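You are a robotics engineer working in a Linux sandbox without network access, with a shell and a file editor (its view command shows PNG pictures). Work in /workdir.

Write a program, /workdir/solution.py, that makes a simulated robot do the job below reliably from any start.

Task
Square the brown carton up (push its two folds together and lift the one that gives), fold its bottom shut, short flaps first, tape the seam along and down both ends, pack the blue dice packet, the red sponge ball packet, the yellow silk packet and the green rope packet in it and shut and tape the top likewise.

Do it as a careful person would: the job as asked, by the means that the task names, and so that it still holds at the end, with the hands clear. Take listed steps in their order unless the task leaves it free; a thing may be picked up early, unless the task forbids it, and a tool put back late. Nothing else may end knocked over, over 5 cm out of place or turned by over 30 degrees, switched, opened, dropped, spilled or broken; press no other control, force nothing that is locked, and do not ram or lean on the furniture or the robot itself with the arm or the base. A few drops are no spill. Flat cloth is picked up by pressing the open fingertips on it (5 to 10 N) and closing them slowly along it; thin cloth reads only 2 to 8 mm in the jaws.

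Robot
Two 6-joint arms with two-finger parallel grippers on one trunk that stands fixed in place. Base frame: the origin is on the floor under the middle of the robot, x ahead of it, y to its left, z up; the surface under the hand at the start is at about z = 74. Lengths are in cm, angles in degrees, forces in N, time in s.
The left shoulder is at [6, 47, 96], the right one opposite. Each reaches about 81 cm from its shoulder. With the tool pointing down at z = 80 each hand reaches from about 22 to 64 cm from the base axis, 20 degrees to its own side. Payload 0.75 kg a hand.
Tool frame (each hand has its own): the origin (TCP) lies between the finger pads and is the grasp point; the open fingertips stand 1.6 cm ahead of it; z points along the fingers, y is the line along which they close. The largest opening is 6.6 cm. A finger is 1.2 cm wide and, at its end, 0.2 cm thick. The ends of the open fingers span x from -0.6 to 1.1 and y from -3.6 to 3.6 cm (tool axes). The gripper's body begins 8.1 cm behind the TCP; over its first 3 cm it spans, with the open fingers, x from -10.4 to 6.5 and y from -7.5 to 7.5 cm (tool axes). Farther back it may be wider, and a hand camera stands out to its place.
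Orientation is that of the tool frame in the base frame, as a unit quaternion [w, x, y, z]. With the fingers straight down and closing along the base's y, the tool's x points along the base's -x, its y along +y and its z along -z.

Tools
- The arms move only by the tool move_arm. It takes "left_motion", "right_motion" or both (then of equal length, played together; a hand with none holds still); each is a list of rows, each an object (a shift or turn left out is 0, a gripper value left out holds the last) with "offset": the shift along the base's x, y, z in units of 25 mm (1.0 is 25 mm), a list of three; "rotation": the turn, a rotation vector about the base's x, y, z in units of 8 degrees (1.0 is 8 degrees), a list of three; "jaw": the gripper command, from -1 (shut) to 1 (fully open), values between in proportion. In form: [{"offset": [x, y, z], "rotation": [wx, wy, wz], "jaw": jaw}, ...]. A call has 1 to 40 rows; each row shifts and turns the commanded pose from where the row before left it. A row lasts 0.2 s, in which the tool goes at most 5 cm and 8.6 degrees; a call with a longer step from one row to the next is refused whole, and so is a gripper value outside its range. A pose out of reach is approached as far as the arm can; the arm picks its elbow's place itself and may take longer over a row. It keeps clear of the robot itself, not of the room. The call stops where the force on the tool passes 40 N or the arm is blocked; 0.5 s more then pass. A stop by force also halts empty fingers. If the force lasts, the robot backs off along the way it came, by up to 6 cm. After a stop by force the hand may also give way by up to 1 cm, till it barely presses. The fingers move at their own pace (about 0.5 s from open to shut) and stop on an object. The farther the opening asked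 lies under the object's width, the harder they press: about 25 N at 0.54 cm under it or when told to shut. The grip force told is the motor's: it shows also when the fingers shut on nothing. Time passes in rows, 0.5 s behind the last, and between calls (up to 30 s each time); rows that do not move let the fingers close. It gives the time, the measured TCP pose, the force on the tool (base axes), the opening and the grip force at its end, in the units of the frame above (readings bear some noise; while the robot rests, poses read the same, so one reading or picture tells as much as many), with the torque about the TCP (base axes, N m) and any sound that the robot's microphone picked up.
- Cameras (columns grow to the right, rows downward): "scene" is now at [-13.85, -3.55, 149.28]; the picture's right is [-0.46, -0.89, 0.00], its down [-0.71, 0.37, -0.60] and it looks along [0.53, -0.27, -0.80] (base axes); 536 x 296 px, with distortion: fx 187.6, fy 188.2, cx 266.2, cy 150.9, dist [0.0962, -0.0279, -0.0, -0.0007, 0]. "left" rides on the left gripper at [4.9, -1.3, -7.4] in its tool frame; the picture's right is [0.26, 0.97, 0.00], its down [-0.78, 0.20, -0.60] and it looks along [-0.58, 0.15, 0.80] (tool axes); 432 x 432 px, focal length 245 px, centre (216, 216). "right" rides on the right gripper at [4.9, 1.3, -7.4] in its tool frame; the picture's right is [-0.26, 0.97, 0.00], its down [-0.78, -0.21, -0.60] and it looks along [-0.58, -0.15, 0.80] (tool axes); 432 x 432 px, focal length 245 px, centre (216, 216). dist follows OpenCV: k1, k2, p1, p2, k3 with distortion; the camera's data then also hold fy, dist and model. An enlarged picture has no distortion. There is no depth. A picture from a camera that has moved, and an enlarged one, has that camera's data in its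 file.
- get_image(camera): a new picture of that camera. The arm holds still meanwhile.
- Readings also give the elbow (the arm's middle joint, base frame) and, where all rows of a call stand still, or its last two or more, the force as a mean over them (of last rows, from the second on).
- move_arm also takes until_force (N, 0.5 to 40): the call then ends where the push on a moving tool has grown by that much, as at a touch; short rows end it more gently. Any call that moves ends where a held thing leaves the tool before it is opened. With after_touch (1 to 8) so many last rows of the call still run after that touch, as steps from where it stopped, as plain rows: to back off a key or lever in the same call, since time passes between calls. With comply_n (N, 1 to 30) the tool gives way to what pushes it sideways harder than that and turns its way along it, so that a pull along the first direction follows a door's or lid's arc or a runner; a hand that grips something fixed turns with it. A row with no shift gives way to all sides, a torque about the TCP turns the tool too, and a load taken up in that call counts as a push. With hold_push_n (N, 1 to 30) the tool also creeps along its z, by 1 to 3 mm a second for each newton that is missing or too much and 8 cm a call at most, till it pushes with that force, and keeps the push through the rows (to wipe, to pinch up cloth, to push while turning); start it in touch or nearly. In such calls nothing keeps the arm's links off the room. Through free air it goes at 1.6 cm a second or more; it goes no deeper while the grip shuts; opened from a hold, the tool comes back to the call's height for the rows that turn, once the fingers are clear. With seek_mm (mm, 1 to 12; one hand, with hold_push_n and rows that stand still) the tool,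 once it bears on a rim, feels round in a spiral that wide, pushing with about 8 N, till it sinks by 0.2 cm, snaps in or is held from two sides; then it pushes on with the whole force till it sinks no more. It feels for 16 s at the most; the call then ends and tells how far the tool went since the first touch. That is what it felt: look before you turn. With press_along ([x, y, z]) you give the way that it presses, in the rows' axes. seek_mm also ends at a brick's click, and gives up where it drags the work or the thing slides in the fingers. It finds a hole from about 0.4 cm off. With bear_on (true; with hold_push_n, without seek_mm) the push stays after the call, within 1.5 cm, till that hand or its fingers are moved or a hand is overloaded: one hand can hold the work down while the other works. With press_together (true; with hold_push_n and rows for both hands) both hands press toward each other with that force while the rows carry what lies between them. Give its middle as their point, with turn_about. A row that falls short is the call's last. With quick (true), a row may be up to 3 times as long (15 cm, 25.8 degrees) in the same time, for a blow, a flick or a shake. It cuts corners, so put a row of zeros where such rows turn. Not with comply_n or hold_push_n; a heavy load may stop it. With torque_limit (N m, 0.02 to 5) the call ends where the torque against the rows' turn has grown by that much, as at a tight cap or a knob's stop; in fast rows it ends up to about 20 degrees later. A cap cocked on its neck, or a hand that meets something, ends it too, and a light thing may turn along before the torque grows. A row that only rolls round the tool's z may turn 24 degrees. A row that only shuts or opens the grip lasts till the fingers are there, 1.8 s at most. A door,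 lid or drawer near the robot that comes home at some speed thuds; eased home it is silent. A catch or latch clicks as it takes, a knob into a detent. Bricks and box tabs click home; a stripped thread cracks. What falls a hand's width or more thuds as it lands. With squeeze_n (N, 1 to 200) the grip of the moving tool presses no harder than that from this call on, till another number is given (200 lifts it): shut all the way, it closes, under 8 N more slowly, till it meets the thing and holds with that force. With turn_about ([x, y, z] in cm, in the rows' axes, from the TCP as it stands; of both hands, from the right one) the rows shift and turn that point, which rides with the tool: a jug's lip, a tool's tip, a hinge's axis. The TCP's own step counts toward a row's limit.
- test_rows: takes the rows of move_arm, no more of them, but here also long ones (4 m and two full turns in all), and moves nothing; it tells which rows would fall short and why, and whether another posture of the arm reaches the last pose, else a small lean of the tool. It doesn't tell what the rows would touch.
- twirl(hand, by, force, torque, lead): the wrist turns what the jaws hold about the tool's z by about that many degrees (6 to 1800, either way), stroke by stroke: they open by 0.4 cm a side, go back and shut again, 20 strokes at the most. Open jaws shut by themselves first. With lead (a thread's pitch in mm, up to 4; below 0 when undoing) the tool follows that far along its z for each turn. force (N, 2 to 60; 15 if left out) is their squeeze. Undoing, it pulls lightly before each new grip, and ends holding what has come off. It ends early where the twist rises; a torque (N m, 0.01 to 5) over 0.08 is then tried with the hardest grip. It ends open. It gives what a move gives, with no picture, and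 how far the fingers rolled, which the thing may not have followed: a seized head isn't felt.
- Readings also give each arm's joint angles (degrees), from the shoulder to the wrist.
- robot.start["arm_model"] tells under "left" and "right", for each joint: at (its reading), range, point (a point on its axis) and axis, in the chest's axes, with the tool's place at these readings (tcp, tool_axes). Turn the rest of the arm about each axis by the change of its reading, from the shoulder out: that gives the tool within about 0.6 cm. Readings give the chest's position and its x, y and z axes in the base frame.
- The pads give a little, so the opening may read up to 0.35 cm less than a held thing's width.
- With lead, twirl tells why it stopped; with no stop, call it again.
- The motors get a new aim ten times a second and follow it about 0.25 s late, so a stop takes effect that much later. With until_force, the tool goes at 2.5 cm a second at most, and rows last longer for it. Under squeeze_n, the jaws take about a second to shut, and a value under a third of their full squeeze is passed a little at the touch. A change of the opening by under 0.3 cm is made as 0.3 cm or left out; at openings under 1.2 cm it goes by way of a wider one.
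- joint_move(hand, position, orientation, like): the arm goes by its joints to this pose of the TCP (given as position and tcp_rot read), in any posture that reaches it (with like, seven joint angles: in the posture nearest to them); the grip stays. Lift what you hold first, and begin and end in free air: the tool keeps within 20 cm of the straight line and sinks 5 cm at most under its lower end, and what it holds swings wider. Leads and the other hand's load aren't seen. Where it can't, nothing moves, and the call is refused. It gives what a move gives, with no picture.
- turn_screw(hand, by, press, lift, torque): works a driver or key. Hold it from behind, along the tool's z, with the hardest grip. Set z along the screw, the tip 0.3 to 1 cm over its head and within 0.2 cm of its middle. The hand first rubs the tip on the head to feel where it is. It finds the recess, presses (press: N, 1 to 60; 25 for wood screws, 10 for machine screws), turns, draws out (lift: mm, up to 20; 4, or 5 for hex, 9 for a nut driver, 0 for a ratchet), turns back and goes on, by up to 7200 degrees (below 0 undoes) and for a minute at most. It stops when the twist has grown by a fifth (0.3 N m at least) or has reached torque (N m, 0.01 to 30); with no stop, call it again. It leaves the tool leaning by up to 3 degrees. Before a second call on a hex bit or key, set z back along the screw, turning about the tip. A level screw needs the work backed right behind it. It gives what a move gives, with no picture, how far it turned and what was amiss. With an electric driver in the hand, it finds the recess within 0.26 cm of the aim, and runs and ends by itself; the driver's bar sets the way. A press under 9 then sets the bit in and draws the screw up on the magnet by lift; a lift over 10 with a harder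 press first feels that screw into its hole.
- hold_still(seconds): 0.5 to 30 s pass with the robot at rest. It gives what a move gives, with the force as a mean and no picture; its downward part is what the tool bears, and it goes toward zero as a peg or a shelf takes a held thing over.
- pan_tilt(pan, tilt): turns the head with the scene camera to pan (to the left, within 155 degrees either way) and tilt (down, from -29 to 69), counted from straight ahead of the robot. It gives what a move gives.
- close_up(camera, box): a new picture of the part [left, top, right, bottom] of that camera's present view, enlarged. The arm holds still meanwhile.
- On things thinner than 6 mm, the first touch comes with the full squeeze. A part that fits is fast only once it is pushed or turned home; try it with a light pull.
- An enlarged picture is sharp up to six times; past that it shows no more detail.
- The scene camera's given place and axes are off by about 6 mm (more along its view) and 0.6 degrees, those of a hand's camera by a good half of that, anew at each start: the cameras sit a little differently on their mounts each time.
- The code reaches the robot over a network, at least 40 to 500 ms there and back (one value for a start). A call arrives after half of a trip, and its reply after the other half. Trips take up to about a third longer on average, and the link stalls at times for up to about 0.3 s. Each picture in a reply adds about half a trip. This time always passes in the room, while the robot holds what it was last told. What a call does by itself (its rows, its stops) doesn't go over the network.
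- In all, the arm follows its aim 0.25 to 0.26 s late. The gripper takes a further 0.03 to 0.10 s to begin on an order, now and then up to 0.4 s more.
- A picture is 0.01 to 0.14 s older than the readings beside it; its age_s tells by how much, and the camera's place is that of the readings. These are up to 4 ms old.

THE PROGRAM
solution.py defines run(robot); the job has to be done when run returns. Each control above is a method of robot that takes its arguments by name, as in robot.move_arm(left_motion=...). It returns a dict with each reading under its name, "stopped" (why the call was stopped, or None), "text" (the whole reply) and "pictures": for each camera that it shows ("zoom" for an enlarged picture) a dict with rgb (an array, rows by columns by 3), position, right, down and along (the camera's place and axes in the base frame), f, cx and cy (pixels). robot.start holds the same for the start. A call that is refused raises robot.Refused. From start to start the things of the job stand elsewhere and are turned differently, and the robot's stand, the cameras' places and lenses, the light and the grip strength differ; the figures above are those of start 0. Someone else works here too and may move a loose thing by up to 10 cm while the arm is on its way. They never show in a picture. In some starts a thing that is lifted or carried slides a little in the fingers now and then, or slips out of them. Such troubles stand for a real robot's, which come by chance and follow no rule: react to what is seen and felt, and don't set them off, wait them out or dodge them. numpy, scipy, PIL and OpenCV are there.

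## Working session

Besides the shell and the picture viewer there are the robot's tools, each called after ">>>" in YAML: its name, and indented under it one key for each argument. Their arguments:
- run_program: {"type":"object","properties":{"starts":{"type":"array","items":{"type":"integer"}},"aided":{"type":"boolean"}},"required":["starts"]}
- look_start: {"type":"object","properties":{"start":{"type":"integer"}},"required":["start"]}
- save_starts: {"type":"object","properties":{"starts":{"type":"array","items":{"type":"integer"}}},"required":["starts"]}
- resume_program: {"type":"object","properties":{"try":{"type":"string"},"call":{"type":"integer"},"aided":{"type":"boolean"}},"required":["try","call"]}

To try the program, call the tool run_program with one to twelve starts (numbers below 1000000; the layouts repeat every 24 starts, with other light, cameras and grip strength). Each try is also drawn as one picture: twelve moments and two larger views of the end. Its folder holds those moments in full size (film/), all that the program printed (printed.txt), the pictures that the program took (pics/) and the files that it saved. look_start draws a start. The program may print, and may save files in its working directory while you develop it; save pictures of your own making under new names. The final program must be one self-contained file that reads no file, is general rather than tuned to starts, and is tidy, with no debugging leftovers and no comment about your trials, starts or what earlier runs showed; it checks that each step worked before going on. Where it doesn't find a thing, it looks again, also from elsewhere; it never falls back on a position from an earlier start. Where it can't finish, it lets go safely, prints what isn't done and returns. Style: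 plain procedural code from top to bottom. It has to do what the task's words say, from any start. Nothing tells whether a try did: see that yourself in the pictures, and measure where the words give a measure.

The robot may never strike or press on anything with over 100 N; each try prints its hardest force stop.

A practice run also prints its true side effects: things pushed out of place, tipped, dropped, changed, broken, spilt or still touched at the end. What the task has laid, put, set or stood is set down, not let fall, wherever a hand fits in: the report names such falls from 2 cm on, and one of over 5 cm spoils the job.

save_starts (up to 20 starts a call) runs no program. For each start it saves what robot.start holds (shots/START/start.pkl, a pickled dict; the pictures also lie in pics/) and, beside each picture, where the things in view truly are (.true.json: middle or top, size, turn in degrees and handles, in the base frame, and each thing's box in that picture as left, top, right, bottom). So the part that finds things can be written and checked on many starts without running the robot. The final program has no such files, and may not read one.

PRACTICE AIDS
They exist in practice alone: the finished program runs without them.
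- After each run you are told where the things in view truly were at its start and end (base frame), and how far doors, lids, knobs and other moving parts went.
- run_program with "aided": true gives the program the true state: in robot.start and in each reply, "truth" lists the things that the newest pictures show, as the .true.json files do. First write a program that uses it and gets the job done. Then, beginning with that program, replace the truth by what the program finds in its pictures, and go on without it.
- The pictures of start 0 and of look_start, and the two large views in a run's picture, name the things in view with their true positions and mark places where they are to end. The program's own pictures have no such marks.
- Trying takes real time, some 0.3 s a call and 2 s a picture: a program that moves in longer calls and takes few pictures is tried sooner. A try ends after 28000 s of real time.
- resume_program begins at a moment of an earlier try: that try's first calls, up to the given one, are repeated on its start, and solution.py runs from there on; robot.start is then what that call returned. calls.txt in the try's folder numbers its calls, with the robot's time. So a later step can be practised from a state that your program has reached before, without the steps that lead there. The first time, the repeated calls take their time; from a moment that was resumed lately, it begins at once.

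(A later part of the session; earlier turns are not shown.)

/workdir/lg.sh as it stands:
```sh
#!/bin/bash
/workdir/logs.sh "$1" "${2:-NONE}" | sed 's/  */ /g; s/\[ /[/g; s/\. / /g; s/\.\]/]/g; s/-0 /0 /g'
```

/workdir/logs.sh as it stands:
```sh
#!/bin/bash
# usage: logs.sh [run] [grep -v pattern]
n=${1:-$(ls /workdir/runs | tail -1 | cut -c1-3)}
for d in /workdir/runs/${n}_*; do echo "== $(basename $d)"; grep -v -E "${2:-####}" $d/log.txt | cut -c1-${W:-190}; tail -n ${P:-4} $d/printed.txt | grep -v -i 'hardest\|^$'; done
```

```bash
cd /workdir; cat src/70_tape.py
```

```text
# ---------------------------------------------------------------- taping

def gun_in_hand(swivel, slide=0.0, depth=0.0, twist=0.0):
    """The roller's middle and the gun's axes in the right tool's frame."""
    G = rot(vec(0, 1, 0), -swivel) @ rot(Z, twist) @ np.diag([1.0, -1.0, -1.0])
    return G @ (GUN_ROLLER - vec(slide - 5.6, -1.8, depth - 0.7)), G


def measure_gun():
    """Finds how the gun sits in the jaws, from its red handle and its orange tape."""
    p, R = pose('right')
    cam = look_at(p + R @ S['grip'][0] * 0.3, 17)
    maps = colours(cam['rgb'])
    clear = 1 - maps['robot']
    red, orange = (2 * maps['red'] - 1) * clear, (2 * np.maximum(maps['orange'], maps['red']) - 1) * clear
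    area = (cam['f'] / norm(p - cam['place'])) ** 2
    loose = vec(20, 1, 1, 1.2)

    def score(x):
        roller, G = gun_in_hand(*x)
        handle, *tape = (p + (roller + (solid - GUN_ROLLER) @ G.T) @ R.T for solid in (GUN_HANDLE, GUN_ROLL, GUN_TAPE))
        fit = (silhouette(cam, [handle]) * red).sum() + (silhouette(cam, tape) * orange).sum()
        return fit / area - 0.5 * norm((x - S['seat']) / loose) ** 2

    first = max((S['seat'] + vec(a, 0, 0, 0) for a in range(-25, 26, 2)), key=score)
    S['seat'], best = climb(score, first, vec(2, 0.7, 0.5, 1.5))
    S['grip'] = gun_in_hand(*S['seat'])
    return best


def hanging(roll):
    """The right hand's pose beside the box, where the wrist can roll the hanging gun round."""
    p = vec(38, S['box']['rim'][1] - 31, 104)
    return p, tilted(heading(bearing(p - shoulder('right'))), 0, roll)


def gun_grip(place, yaw):
    return place + rot(Z, yaw) @ vec(-5.6 - S['rearward'], -1.8, -0.7), tilted(heading(yaw), 5, 180)


def holds_gun():
    return 1.4 < gap('right') < 2.7


def take_gun(rearward):
    """Takes the tape gun by its handle. Lifted, it swivels till the handle bears on the hand: more, if held rearward."""
    S['rearward'] = rearward
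    for _ in range(4):
        S['gun rest'] = insist('the tape gun', find_gun)
        grip = gun_grip(*S['gun rest'])
        travel(right=raised(grip, 14) + (5.3,))
        come_down(5, right=grip)
        jaws('right', 0, 6)
        DBG('gripped', at=grip[0])
        if holds_gun() and gun_lies_at(*S['gun rest']):
            shift(right=Z * 8, step=1, still=3)
            shift(right=Z * 16, step=2, still=3)
            travel(right=hanging(160), step=2, turn=5)
            S['seat'] = vec(45 + 6 * rearward, -rearward, 0, 0)
            S['grip'] = gun_in_hand(*S['seat'])
            if holds_gun():
                S['busy'].add('right')
                return
        jaws('right', 5.6)
        relax('right')
        park('right')
    raise Trouble('I cannot take the tape gun')


def put_gun_back():
    """Sets the gun's head down first and draws the handle down after it."""
    p, R = gun_grip(*S['gun rest'])
    length = 20 + S['rearward']
    travel(right=hanging(160))
    way = [(p + heading(S['gun rest'][1]) * length * (1 - cosd(a)) + Z * (length * sind(a) + 0.5), R)
           for a in np.linspace(S['seat'][0] + 10, 9, 6)]
    travel(right=way[0], step=2, turn=5)
    move(right=way[1:] + [(p + Z * 1.5, R)], step=1, still=2)
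    move(right=(p, R), step=0.3, until_force=12)
    DBG('laid', at=p)
    jaws('right', 5.6)
    relax('right')
    shift(right=Z * 14, step=2)
    park('right')
    S['busy'].discard('right')


def roller():
    p, R = pose('right')
    return p + R @ S['grip'][0]


def roller_at(end, place, lean, cant=0.0):
    """The right hand's pose for a strip that starts at the far end (1) or the near one (-1).

    The roller's place is counted from the middle of the rim: toward that end, to the left and up. The
    handle leans the way that the strip runs, and cants to the right.
    """
    rim, u, w = box_axes()
    roller, G = S['grip']
    gun = rot(u, cant) @ rot(-w * end, lean) @ np.column_stack([-Z, u * end, -w * end])
    return tool_at(rim + np.column_stack([u * end, w, Z]) @ place, gun @ G.T, roller)


def roll_along(end, way, cant=0.0, **options):
    """Leads the roller through (place, lean, push) and gives how often tape was heard to run off the roll.

    The push aims beyond the wall. In that direction the soft wrist is left to give way, which presses the roller on.
    """
    _, u, w = box_axes()
    rips = 0
    for place, lean, push in way:
        p, R = roller_at(end, place - vec(push, 0, 0), lean, cant)
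        goal = p + R @ S['grip'][0]
        move(right=tool_at(goal + S['lag'], turned(S['twist']) @ R, S['grip'][0]), step=0.6, turn=2.5, **options)
        rips += heard('rip')
        miss, askew = goal - roller(), rotvec(R @ pose('right')[1].T)
        if push:
            miss = u * (u @ (p - pose('right')[0])) + w * (w @ miss) / 2 + Z * miss[2]
            askew -= w * (w @ askew)
        S['lag'] = np.clip(S['lag'] + 0.6 * miss * (FLAT if 'hold_push_n' in options else 1), -4, 4)
        S['twist'] = np.clip(S['twist'] + 0.6 * askew, -12, 12)
        DBG_ROLL(place, lean, S['lag'])
    return rips


def roll_up_end(end, aside, depth):
    """Starts a strip well down an end of the box and rolls it up to the rim. Gives the cant that the arm needs there."""
    upright = S['box']['rim'][2] < RIM_UPRIGHT + 3
    lean = 3 if upright else -1 if end > 0 else -4
    S.update(lag=np.zeros(3), twist=np.zeros(3))
    travel(right=hanging(-90 if end > 0 else 100))
    travel(right=roller_at(end, vec(15.5, -18, 4), lean, 12), step=2, turn=5)
    measure_gun()
    cant = easiest('right', range(0, 13, 2), lambda k: [roller_at(end, vec(13, 0, -1), lean, k)])
    DBG('cant', cant)
    move(right=roller_at(end, vec(15.5, aside, 0), lean, cant + 2), step=2, still=2)
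    roll_along(end, [(vec(15.5, aside, 0), lean, 0)] * 2, cant + 2)
    measure_gun()
    roll_along(end, [(vec(14.8, aside, z), lean, 0) for z in (-1, -2.5, 1 - depth, -depth)], cant)

    # The roller presses hard enough once the handle levers the jaws open a little.
    unloaded, rips = gap('right'), 0
    for push in np.arange(-1, 5.7, 0.6):
        rips += roll_along(end, [(vec(12.6, aside, -depth), lean, push)], cant, still=2)
        if gap('right') > unloaded + 0.15:
            break
    DBG('wall', push)
    r2 = [roll_along(end, [(vec(12.6, aside, z), lean, push)], cant, still=2) for z in np.linspace(-depth, -0.8, 6)[1:]]
    log('wall', end, 'cant', cant, f'push {push:.1f}', rips, r2)
    roll_along(end, [(vec(12.6, aside, 0), lean + 3, push / 2)], cant)
    return cant


def leave_lane(end):
    """Takes the gun aside, which snaps the tape off."""
    travel(right=hanging(-90 if end > 0 else 100), step=2, turn=5)
    reset_aim('right')


def tape_far_end_and_seam(aside, depth):
    press = {'hold_push_n': 6, 'press_along': [0, 0, -1]}
    cant = roll_up_end(1, aside, depth)
    S['lag'] *= vec(0.5, 0.5, 1)
    roll_along(1, [(vec(12.8, aside, 1.2), 7, 0)], cant)
    roll_along(1, [(vec(12.2, aside, 1.9), 11, 0)], cant / 2)
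    roll_along(1, [(vec(11.6, aside, 1.9), 15, 0), (vec(11.3, aside, 1.7), 15, 0)])
    DBG('rim')
    measure_gun()
    r = roll_along(1, [(vec(11.2, aside, 1.6), 15, 0)], still=10, **press)
    r += roll_along(1, [(vec(x, aside, 1.6), 15, 0) for x in (10.2, 8.7, 7, 5.2)], **press)
    let_up('left')
    hold_top(0, 5.5, 0, 10)
    DBG('aside')
    measure_gun()
    r += roll_along(1, [(vec(x, aside, 1.6), 15, 0) for x in np.linspace(3.2, -10.2, 8)], **press)
    DBG('near')
    log('top', r)
    shift(right=Z * 8, step=1)
    shift(right=Z * 5 - box_axes()[2] * 16, step=1.5)
    leave_lane(1)
    S['box']['strip'] = True


def tape_near_end(aside, depth):
    roll_up_end(-1, aside, depth)
    move(right=[roller_at(-1, vec(15, aside, 1), 6, 14), roller_at(-1, vec(15.5, -18, 4), 6, 14)], step=1.2)
    leave_lane(-1)


def taped(cam, first, last):
    """Whether a picture shows tape from one point of the box to another, going by the card on both sides."""
    maps, w = colours(cam['rgb']), box_axes()[2]
    line = np.linspace(first, last, int(norm(last - first) * 3))
    left, *lane, right = (sample(maps['r'] - maps['b'], project(cam, line + w * k)) for k in (4.8, 1, -1, -4.8))
    log('   taped', np.round(np.mean(lane, 0) - np.minimum(left, right), 1)[::max(1, len(line) // 14)])
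    return (np.mean(lane, 0) - np.minimum(left, right)).min() > 0.3


def far_end_and_seam_taped():
    rim, u, w = box_axes()
    if not taped(look_at(rim - u * 3, 14), rim + u * 10.2 + Z * 0.2, rim - u * 10.2 + Z * 0.2):
        return False
    travel(right=[(rim + u * 15.5 - w * k + Z * z, pointing(w * cosd(35) - Z * sind(35), u)) for k, z in ((15, 12), (7, 2))], still=2)
    cam = hand_view('right')
    shift(right=Z * 10 - w * 8)
    park('right')
    return taped(cam, rim + u * 11.4 - Z, rim + u * 11.4 - Z * 4.7)


def near_end_taped():
    rim, u, _ = box_axes()
    return taped(look_at(rim - u * 3, 14), rim - u * 11.4 - Z, rim - u * 11.4 - Z * 4.7)


def tape_seam():
    """Tapes the flaps that the left hand holds down.

    The jaws can only press the roller on an end with the gun hanging, so each end gets a strip that starts there.
    """
    for lay, done, hold, rearward in ((tape_far_end_and_seam, far_end_and_seam_taped, -4.5, 0),
                                      (tape_near_end, near_end_taped, 1, 2)):
        for aside, depth in ((0, 5.5), (-0.7, 6), (0.7, 5), (0, 6.4)):
            if 'left' not in S['busy']:
                hold_top(hold, 0, 6.6, 18)
            see_box()
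            take_gun(rearward)
            lay(aside, depth)
            put_gun_back()
            leave_top()
            see_box()
            if done():
                break
        else:
            raise Trouble('the tape does not stick all the way')
    S['box']['taped'] = True
```

```bash
cd /workdir; ./lg.sh 115 '] A ' | grep -E '==|wall|top|taped|TROUBLE|STOP|cant|seat|####|rror' | cut -c1-200
```

```text
== 115_start4
[55] #### ck survey t=110.5
[67] #### ck room t=110.5
[86] #### ck square t=142.4
[188] box [35 -15.8 81.8] -88 fit 0.69 1 skew 8/8 [0 0 -1 15] [0 0 -1 15] wall 82
[188] #### ck stand t=355.3
[203] #### ck short t=392.1
[235] #### ck tuck t=455.5
[278] #### ck long t=538.1
[311] #### ck tape t=595.8
[327] seat [34.9 -0.2 -1 -1.4] 54 true tilt 94 est 88.3
[327] cant [0] t=636.0 | l p[34.9 -17.2 93.8] e[0.7 -1.3 0.3] a6.0 F[0 -2.4 20 ] g6.55 | r p[55.7 -41.2 113.7] e[0.5 -0.4 -1.2] a1.2 F[-14.4 2.9 -8.7] g1.94
[333] seat [34.7 -0.3 -1.2 -2.7] 77 true tilt 94 est 88.4
[361] wall [4.4] t=669.5 | l p[34.9 -17.3 93.8] e[0.7 -1.3 0.3] a6.1 F[-2 2.3 20.3] g6.55 | r p[51.9 -17.3 106.5] e[2.6 -2.3 -2.1] a5.0 F[24 4.3 -2.4] g2.09
[371] wall 1 cant 0 push 4.4 0 [0, 1, 1, 0, 1]
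[382] seat [35.1 -0.3 -1.4 -3.5] 48 true tilt 91 est 89.7
[405] seat [36.6 -0.6 -1.5 -4.3] 47 true tilt 93 est 88.0
[416] STOP row 3 (right hand): the arm was blocked; the commanded pose is now the measured call move
[418] STOP row 16 (right hand): the arm was blocked; the commanded pose is now the measure call move
[420] STOP row 15 (right hand): the arm was blocked; the commanded pose is now the measure call move
[421] top 1
[441] taped [0.9 0 0 0 0 0 0 0 0 0 0 0 0 0 0 0 ]
[441] far_end_and_seam_taped False
[454] TROUBLE I cannot find the box as it should stand now
== 115_start7
[55] #### ck survey t=101.2
[67] #### ck room t=101.2
[67] #### ck square t=101.2
[173] box [41.5 -17.9 81.8] -91 fit 0.96 0 skew 5/5 [1 1 0 -4] [1 1 0 -4] wall 85
[173] #### ck stand t=298.7
[188] #### ck short t=333.9
[251] #### ck tuck t=447.4
[290] STOP row 5 (right hand): the held thing left the tool; the commanded pose is now the call move
[294] #### ck long t=522.4
[327] #### ck tape t=576.1
[343] seat [51.2 -1.3 -0.6 -0.9] 56 true tilt 109 est 71.8
[343] cant [10] t=613.6 | l p[35 -16.6 92.8] e[0.5 -1.3 -0.4] a5.6 F[0 -1.7 20.8] g6.55 | r p[55.4 -39.6 113.8] e[0.3 0.2 -1.2] a2.0 F[-17 3.6 -11.2] g2.16
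[349] seat [50.9 -1 -0.7 -2.2] 75 true tilt 102 est 78.6
[375] wall [3.8] t=639.6 | l p[35 -16.6 92.8] e[0.5 -1.3 -0.4] a5.7 F[-0.2 0.4 21 ] g6.55 | r p[51.5 -20.4 107.2] e[2.1 -1.8 -1.6] a3.0 F[23.6 3.3 -1.8] g2.42
[385] wall 1 cant 10 push 3.8 1 [0, 1, 0, 1, 0]
[396] seat [50.4 -1.8 -0.8 -2 ] 65 true tilt 90 est 89.8
[419] seat [49.1 -2.2 -0.8 -0.1] 72 true tilt 89 est 88.6
[435] top 10
[454] taped [0.9 0.8 0.8 0.8 0.9 0.8 0.8 0.9 0.8 0.9 0.8 0.8 0.8 0.9 0.8 0.8]
[458] taped [0.3 0.3 0.2 0.2 0.2 0.2 0.2 0.2 0.2 0.2 0.2]
[458] far_end_and_seam_taped False
[484] seat [48.6 -1.1 -0.6 -1 ] 55 true tilt 105 est 75.8
[484] cant [8] t=818.2 | l p[35.3 -16.2 92.8] e[0.4 -0.9 -1.5] a4.5 F[0 1.2 20.7] g6.58 | r p[55.1 -40.8 113.5] e[0.1 -0.1 -1.5] a2.6 F[-18.2 4.5 -12.5] g2.16
[490] seat [48.1 -1.3 -0.7 -2.1] 83 true tilt 100 est 81.6
[516] wall [3.8] t=844.2 | l p[35.3 -16.2 92.8] e[0.4 -1 -1.5] a4.6 F[-0.4 0.6 20.1] g6.58 | r p[51.7 -21.5 106.9] e[2 -1.9 -2.2] a3.1 F[24.1 3 -1.1] g2.34
[526] wall 1 cant 8 push 3.8 1 [0, 0, 0, 1, 1]
[537] seat [47 -1.9 -0.8 -1.4] 74 true tilt 89 est 88.5
[560] seat [46.5 -1.9 -0.8 0.2] 70 true tilt 90 est 89.5
[576] top 10
[595] taped [0.9 0.8 0.8 0.8 0.8 0.8 0.8 0.8 0.8 0.9 0.8 0.8 0.8 0.9 0.9 0.9]
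[599] taped [0.3 0.2 0.2 0.2 0.2 0.2 0.2 0.2 0.2 0.2 0.2]
[599] far_end_and_seam_taped False
[625] seat [50 -1.1 -0.5 -1 ] 54 true tilt 106 est 74.2
[625] cant [8] t=1022.7 | l p[35 -16.4 92.8] e[0.4 -0.7 -1.6] a4.6 F[0.8 -2 20.1] g6.58 | r p[55 -40.9 113.4] e[0 -0.1 -1.6] a2.2 F[-16.4 4.8 -11.3] g2.16
[631] seat [49.7 -1.1 -0.5 -2.5] 77 true tilt 100 est 81.4
[657] wall [3.8] t=1048.5 | l p[35 -16.5 92.8] e[0.5 -0.8 -1.6] a4.8 F[-0.6 1.7 21.4] g6.58 | r p[51.9 -20.3 107.6] e[2.2 -2 -2.5] a3.2 F[25 4.2 -0.9] g2.37
[667] wall 1 cant 8 push 3.8 1 [0, 1, 0, 1, 1]
[678] seat [49.4 -1.6 -0.7 -2.3] 66 true tilt 90 est 89.5
[701] seat [48.6 -1.9 -0.7 -0.3] 72 true tilt 90 est 89.4
[717] top 9
[736] taped [0.9 0.8 0.9 0.8 0.8 0.8 0.8 0.8 0.8 0.8 0.8 0.8 0.9 0.8 0.8 0.9]
[740] taped [0.3 0.2 0.2 0.2 0.2 0.2 0.2 0.2 0.2 0.2 0.2]
[740] far_end_and_seam_taped False
[766] seat [49 -1.2 -0.5 -1.2] 54 true tilt 106 est 75.3
[766] cant [8] t=1228.1 | l p[35 -16.5 92.8] e[0.4 -0.8 -1.7] a4.5 F[-0.1 -0.4 20.4] g6.6 | r p[55 -41.3 113.5] e[0.1 -0.4 -1.5] a2.3 F[-16.2 4.7 -11.4] g2.16
[772] seat [48.4 -1.1 -0.6 -2.4] 83 true tilt 100 est 81.8
[798] wall [3.8] t=1254.3 | l p[35 -16.5 92.8] e[0.5 -0.8 -1.7] a4.5 F[-0.1 0.6 20.2] g6.6 | r p[51.5 -20.9 106.3] e[1.9 -1.9 -2.3] a3.3 F[24.2 3.8 -1.1] g2.39
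[808] wall 1 cant 8 push 3.8 0 [0, 1, 1, 1, 0]
[819] seat [48.5 -1.7 -0.7 -2 ] 66 true tilt 90 est 89.8
[842] seat [47.8 -1.9 -0.7 -0.3] 71 true tilt 90 est 89.5
[858] top 9
[877] taped [0.8 0.8 0.9 0.9 0.8 0.8 0.8 0.8 0.8 0.8 0.8 0.8 0.9 0.8 0.9 0.9]
[881] taped [0.4 0.3 0.3 0.2 0.2 0.2 0.2 0.2 0.2 0.2 0.2]
[881] far_end_and_seam_taped False
[881] TROUBLE the tape does not stick all the way
```

```bash
cd /workdir; cat src/10_base.py
```

```text
import cv2
import numpy as np
from scipy import ndimage
from scipy.optimize import least_squares
from scipy.spatial.transform import Rotation

# Lengths are in cm and angles in degrees, in the base frame.
TABLE = 74.0
HANDS = ('left', 'right')
SIDE = {'left': 1, 'right': -1}
Z = np.array([0.0, 0.0, 1.0])
FLAT = np.array([1.0, 1.0, 0.0])
TIPS = np.array([0.35, 0.0, 1.6])

# What is known about this run: readings, aims, calibration and where things are.
S = {}


class Trouble(Exception):
    """A step that did not work and that trying again did not mend."""


# ---------------------------------------------------------------- geometry

def vec(*a):
    return np.array(a, float)


def sind(a):
    return np.sin(np.radians(a))


def cosd(a):
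    return np.cos(np.radians(a))


def norm(v):
    return float(np.linalg.norm(v))


def unit(v):
    return np.asarray(v, float) / norm(v)


def wrap(a, period=360, middle=0):
    return (a - middle + period / 2) % period - period / 2 + middle


def heading(a):
    return vec(cosd(a), sind(a), 0)


def bearing(v):
    return float(np.degrees(np.arctan2(v[1], v[0])))


def level(p, z):
    return vec(p[0], p[1], z)


def turned(v):
    """The matrix of a rotation vector."""
    return Rotation.from_rotvec(np.radians(v)).as_matrix()


def rot(axis, a):
    return turned(unit(axis) * a)


def rotvec(R):
    return np.degrees(Rotation.from_matrix(R).as_rotvec())


def tilted(d, tilt, roll=0):
    """Tool axes with the fingers leaning from straight down toward the level direction d."""
    y = np.cross(Z, d)
    z = d * sind(tilt) - Z * cosd(tilt)
    return np.column_stack([np.cross(y, z), y, z]) @ rot(Z, roll)


def pointing(z, x):
    """Tool axes with the fingers along z and the tool's x as near to x as can be."""
    x = unit(x - z * (x @ z))
    return np.column_stack([x, np.cross(z, x), z])


def finger_back(s):
    """The point s cm up the fingers' edge on the side of the camera's mount, in tool axes."""
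    return vec(-0.14 - 0.35 * s, 0, 1.6 - 0.94 * s)


def finger_front(s):
    """The same on the side of the hand's camera."""
    return vec(0.85 + 0.19 * s, 0, 1.6 - 0.98 * s)


def tool_at(place, R, point=TIPS):
    """The pose that puts a point of the tool, by default the fingertips, at a place."""
    return place - R @ np.asarray(point, float), R


# ---------------------------------------------------------------- the arms

def shoulder(h):
    return vec(6, 47 * SIDE[h], 96)


def forward(h, q):
    """The tool's pose at six joint angles."""
    y = vec(0, 1, 0)
    upper = turned(Z * q[0]) @ turned(y * q[1])
    fore = upper @ turned(y * q[2])
    R = fore @ turned(Z * q[3]) @ turned(y * q[4]) @ turned(Z * q[5])
    return shoulder(h) + upper @ vec(5.96, 0, 30) + fore[:, 2] * 30 + R[:, 2] * 19.97, R


def stretch(h, p, R):
    """How far the wrist lies from the shoulder; the arm is straight at about 60."""
    return norm(p - R[:, 2] * 19.97 - shoulder(h))


def inverse(h, p, R):
    """The joint angles for a pose, with the wrist bent the way it is now."""
    w = p - R[:, 2] * 19.97 - shoulder(h)
    upper, fore, crook = np.hypot(5.96, 30), 30.0, np.arctan2(5.96, 30)
    d = min(norm(w), upper + fore - 1e-6)
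    q0 = np.arctan2(w[1], w[0])
    q1 = np.arctan2(np.hypot(w[0], w[1]), w[2]) - crook
    q1 -= np.arccos((upper ** 2 + d * d - fore ** 2) / (2 * upper * d))
    q2 = np.arccos((d * d - upper ** 2 - fore ** 2) / (2 * upper * fore)) + crook
    M = Rotation.from_euler('ZY', [q0, q1 + q2]).as_matrix().T @ R
    q = np.degrees([q0, q1, q2, np.arctan2(M[1, 2], M[0, 2]),
                    np.arccos(np.clip(M[2, 2], -1, 1)), np.arctan2(M[2, 1], -M[2, 0])])
    if S['reply'][h + '_joint angles'][5] < 0:
        q[3:] = wrap(q[3] + 180), -q[4], wrap(q[5] + 180)
    return q


def corrected(h, p, R, sign):
    """Takes a pose as read to the true one (sign 1) or back (sign -1)."""
    q = inverse(h, p, R)
    p0, R0 = forward(h, q)
    p1, R1 = forward(h, q + sign * S['offsets'][h])
    return p + p1 - p0, R1 @ R0.T @ R


def strain(h, p, R):
    """Above 0 where a pose comes close to the end of the arm's reach or of a joint."""
    q, d = inverse(h, p, R), stretch(h, p, R)
    return max(d - 57, 25 - d, (q[1] - 64) / 2.5, (abs(q[3]) - 160) / 3, (q[4] - 115) / 3, (abs(q[5]) - 165) / 3)


def easiest(h, options, poses):
    """The first option whose poses lie well within a hand's reach, or else the one nearest to that."""
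    return min(options, key=lambda option: max(0, *[strain(h, *w[:2]) for w in poses(option)]))


def in_reach(h, p, R):
    out = p - R[:, 2] * 19.97 - shoulder(h)
    return p - unit(out) * max(0, norm(out) - 59.5), R


def call(name, **args):
    reply = getattr(S['robot'], name)(**args)
    if 'left_position' in reply:
        S['reply'] = reply
    return reply


def reading(h):
    w, x, y, z = S['reply'][h + '_tcp_rot']
    return np.array(S['reply'][h + '_position'], float), Rotation.from_quat([x, y, z, w]).as_matrix()


def pose(h):
    return corrected(h, *reading(h), 1)


def aim(h):
    return corrected(h, *S['aim'][h], 1)


def gap(h):
    return S['reply'][h + '_finger_gap']


def force(h):
    return vec(*S['reply'][h + '_wrist_force'])


def heard(sound):
    return any(line.startswith('heard') and sound in line for line in S['reply']['text'].splitlines())


def move(left=None, right=None, step=3.0, turn=7.0, still=0, **options):
    """Runs each hand through its waypoints (place, axes[, opening]). False if it was stopped."""
    ways = {h: [w] if isinstance(w, tuple) else list(w) for h, w in zip(HANDS, (left, right)) if w}
    rows = {h: [] for h in ways}
    at = {h: S['aim'][h] for h in ways}
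    for k in range(max(map(len, ways.values()))):
        points = {h: w[min(k, len(w) - 1)] for h, w in ways.items()}
        to = {h: in_reach(h, *corrected(h, w[0], w[1], -1)) for h, w in points.items()}
        legs = {h: (to[h][0] - at[h][0], rotvec(to[h][1] @ at[h][1].T)) for h in ways}
        n = int(np.ceil(max(max(norm(d) / step, norm(w) / turn, 0.5) for d, w in legs.values())))
        for h, (d, w) in legs.items():
            row = {'offset': (d / n / 2.5).tolist(), 'rotation': (w / n / 8).tolist()}
            if len(points[h]) > 2:
                row['jaw'] = float(np.clip(points[h][2] / 3.3 - 1, -1, 1))
            rows[h] += [row] * n
        at = to
    rows = {h: r + [{'offset': [0, 0, 0]}] * still for h, r in rows.items()}
    for first in range(0, len(rows[next(iter(rows))]), 40):
        reply = call('move_arm', **{h + '_motion': r[first:first + 40] for h, r in rows.items()}, **options)
        short = [h for h in ways if reply['stopped'] or h + ' hand out of reach' in reply['text']]
        if short:
            break
    for h in ways:
        S['aim'][h] = reading(h) if h in short else at[h]
    if 'hold_push_n' in options:
        S['crept'] |= set(ways)
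    return not short


def shift(left=None, right=None, **options):
    shifts = {h: d for h, d in zip(HANDS, (left, right)) if d is not None}
    return move(**{h: (aim(h)[0] + d, aim(h)[1]) for h, d in shifts.items()}, **options)


def jaws(h, opening, still=3, **options):
    return move(**{h: aim(h) + (opening,)}, still=still, **options)


def between(h, a, b, t):
    """The pose part of the way from a to b, with the wrist's roll kept inside its range."""
    p = a[0] + (b[0] - a[0]) * t
    axis = np.cross(a[1][:, 2], b[1][:, 2])
    angle = np.degrees(np.arctan2(norm(axis), a[1][:, 2] @ b[1][:, 2]))
    R = rot(axis, angle * t) @ a[1] if angle > 0.01 else a[1]
    roll = inverse(h, *a[:2])[5] * (1 - t) + inverse(h, *b[:2])[5] * t
    return p, R @ rot(Z, roll - inverse(h, p, R)[5])


def travel(left=None, right=None, step=4.0, turn=8.0, **options):
    """Like move, for long ways through free air."""
    ways = {}
    for h, way in zip(HANDS, (left, right)):
        if way:
            ways[h], a = [], aim(h)
            for b in [way] if isinstance(way, tuple) else way:
                ways[h] += [between(h, a, b, t) + b[2:] for t in np.linspace(0, 1, 7)[1:]]
                a = b
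    return move(**ways, step=step, turn=turn, **options)


def follow(left=None, right=None, point=(0, 0, 0), mask=1, gain=0.7, cap=4.0, lagging=False, **options):
    """Takes waypoints one call at a time, and adds to each what a point of the tool has lagged so far."""
    ways = {h: w for h, w in zip(HANDS, (left, right)) if w}
    lag = {h: (aim(h)[0] - pose(h)[0]) * lagging for h in ways}
    for points in zip(*ways.values()):
        if not move(**{h: (w[0] + lag[h],) + w[1:] for h, w in zip(ways, points)}, **options):
            return False
        for h, w in zip(ways, points):
            p, R = pose(h)
            lag[h] = lag[h] + gain * mask * (w[0] - p + (w[1] - R) @ point)
            lag[h] *= min(1, cap / max(norm(lag[h]), 1e-6))
    return True


def come_down(height=4.0, point=(0, 0, 0), **goals):
    """Lowers hands onto their poses from above, all in one direction so that friction stays the same."""
    ways = {h: [(g[0] + Z * height * k,) + g[1:] for k in (1, 0.5, 0.15, 0)] for h, g in goals.items()}
    return follow(**ways, point=point, gain=0.8, step=1.2, still=1)


def raised(goal, height):
    return (goal[0] + Z * height,) + goal[1:]


def relax(*hands):
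    """Takes the push out of hands that bear on something."""
    move(**{h: pose(h) for h in hands}, step=1)


def bear_down(h, push):
    """Has a hand that rests on something press it down, and keep pressing while the other one works."""
    move(**{h: aim(h)}, hold_push_n=push, press_along=[0, 0, -1], bear_on=True, still=20)


def let_up(h):
    shift(**{h: Z * 7}, step=1)
    reset_aim(h)


def touch_down(h, depth, push):
    """Lowers a hand till it meets something. Friction can stop it early, so it has to stop twice in one place."""
    goal, last = raised(aim(h), -depth), None
    for _ in range(7):
        if move(**{h: goal}, step=0.4, until_force=push):
            return False
        if last is not None and norm(pose(h)[0] - last) < 0.15:
            break
        last = pose(h)[0]
    return True


def parked(h):
    return vec(27, 50 * SIDE[h], 104), tilted(heading(0), 0), 6.6


def reset_aim(h):
    """Sets a hand's aim anew in free air, as pressing with a set force shifts it by an unknown way."""
    if h in S['crept']:
        p, R = S['aim'][h]
        x, y, z, w = Rotation.from_matrix(R).as_quat().tolist()
        call('joint_move', hand=h, position=p.tolist(), orientation=[w, x, y, z],
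             like=list(S['reply'][h + '_joint angles']))
        S['crept'].remove(h)


def park(*hands):
    """Takes empty hands up and out of the camera's view."""
    up = {h: Z * (103 - pose(h)[0][2]) for h in hands if pose(h)[0][2] < 100}
    if up:
        shift(**up)
    if hands:
        travel(**{h: parked(h) for h in hands})
    for h in hands:
        reset_aim(h)


# ---------------------------------------------------------------- the cameras

def camera(picture, error):
    """A scene picture's camera with its error of place and turn taken out."""
    axes = np.column_stack([picture['right'], picture['down'], picture['along']])
    return dict(picture, place=picture['position'] + error[:3], axes=turned(error[3:]) @ axes)


def project(cam, points):
    d = (np.asarray(points, float) - cam['place']) @ cam['axes']
    xy = d[..., :2] / d[..., 2:]
    if 'dist' in cam:
        r2 = (xy ** 2).sum(-1, keepdims=True)
        xy = xy * (1 + cam['dist'][0] * r2 + cam['dist'][1] * r2 ** 2)
    return xy * vec(cam['f'], cam.get('fy', cam['f'])) + vec(cam['cx'], cam['cy'])


def look_at(place, half):
    """An enlarged scene picture that shows about half cm above and below a place."""
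    cam = camera(S['scene'], S['lens'])
    rows, columns = cam['rgb'].shape[:2]
    r = half * cam['f'] / norm(place - cam['place']) * vec(columns / rows, 1)
    middle = np.clip(project(cam, place), r, vec(columns, rows) - r)
    box = [int(round(v)) for v in (*(middle - r), *(middle + r))]
    return camera(call('close_up', camera='scene', box=box)['pictures']['zoom'], S['lens'])


def hand_view(h):
    """A picture from a hand's camera, placed by where that hand truly is."""
    picture = call('get_image', camera=h)['pictures'][h]
    (p, R), (q, Q) = reading(h), pose(h)
    axes = np.column_stack([picture['right'], picture['down'], picture['along']])
    return dict(picture, place=q + Q @ R.T @ (picture['position'] - p), axes=Q @ R.T @ axes)
```

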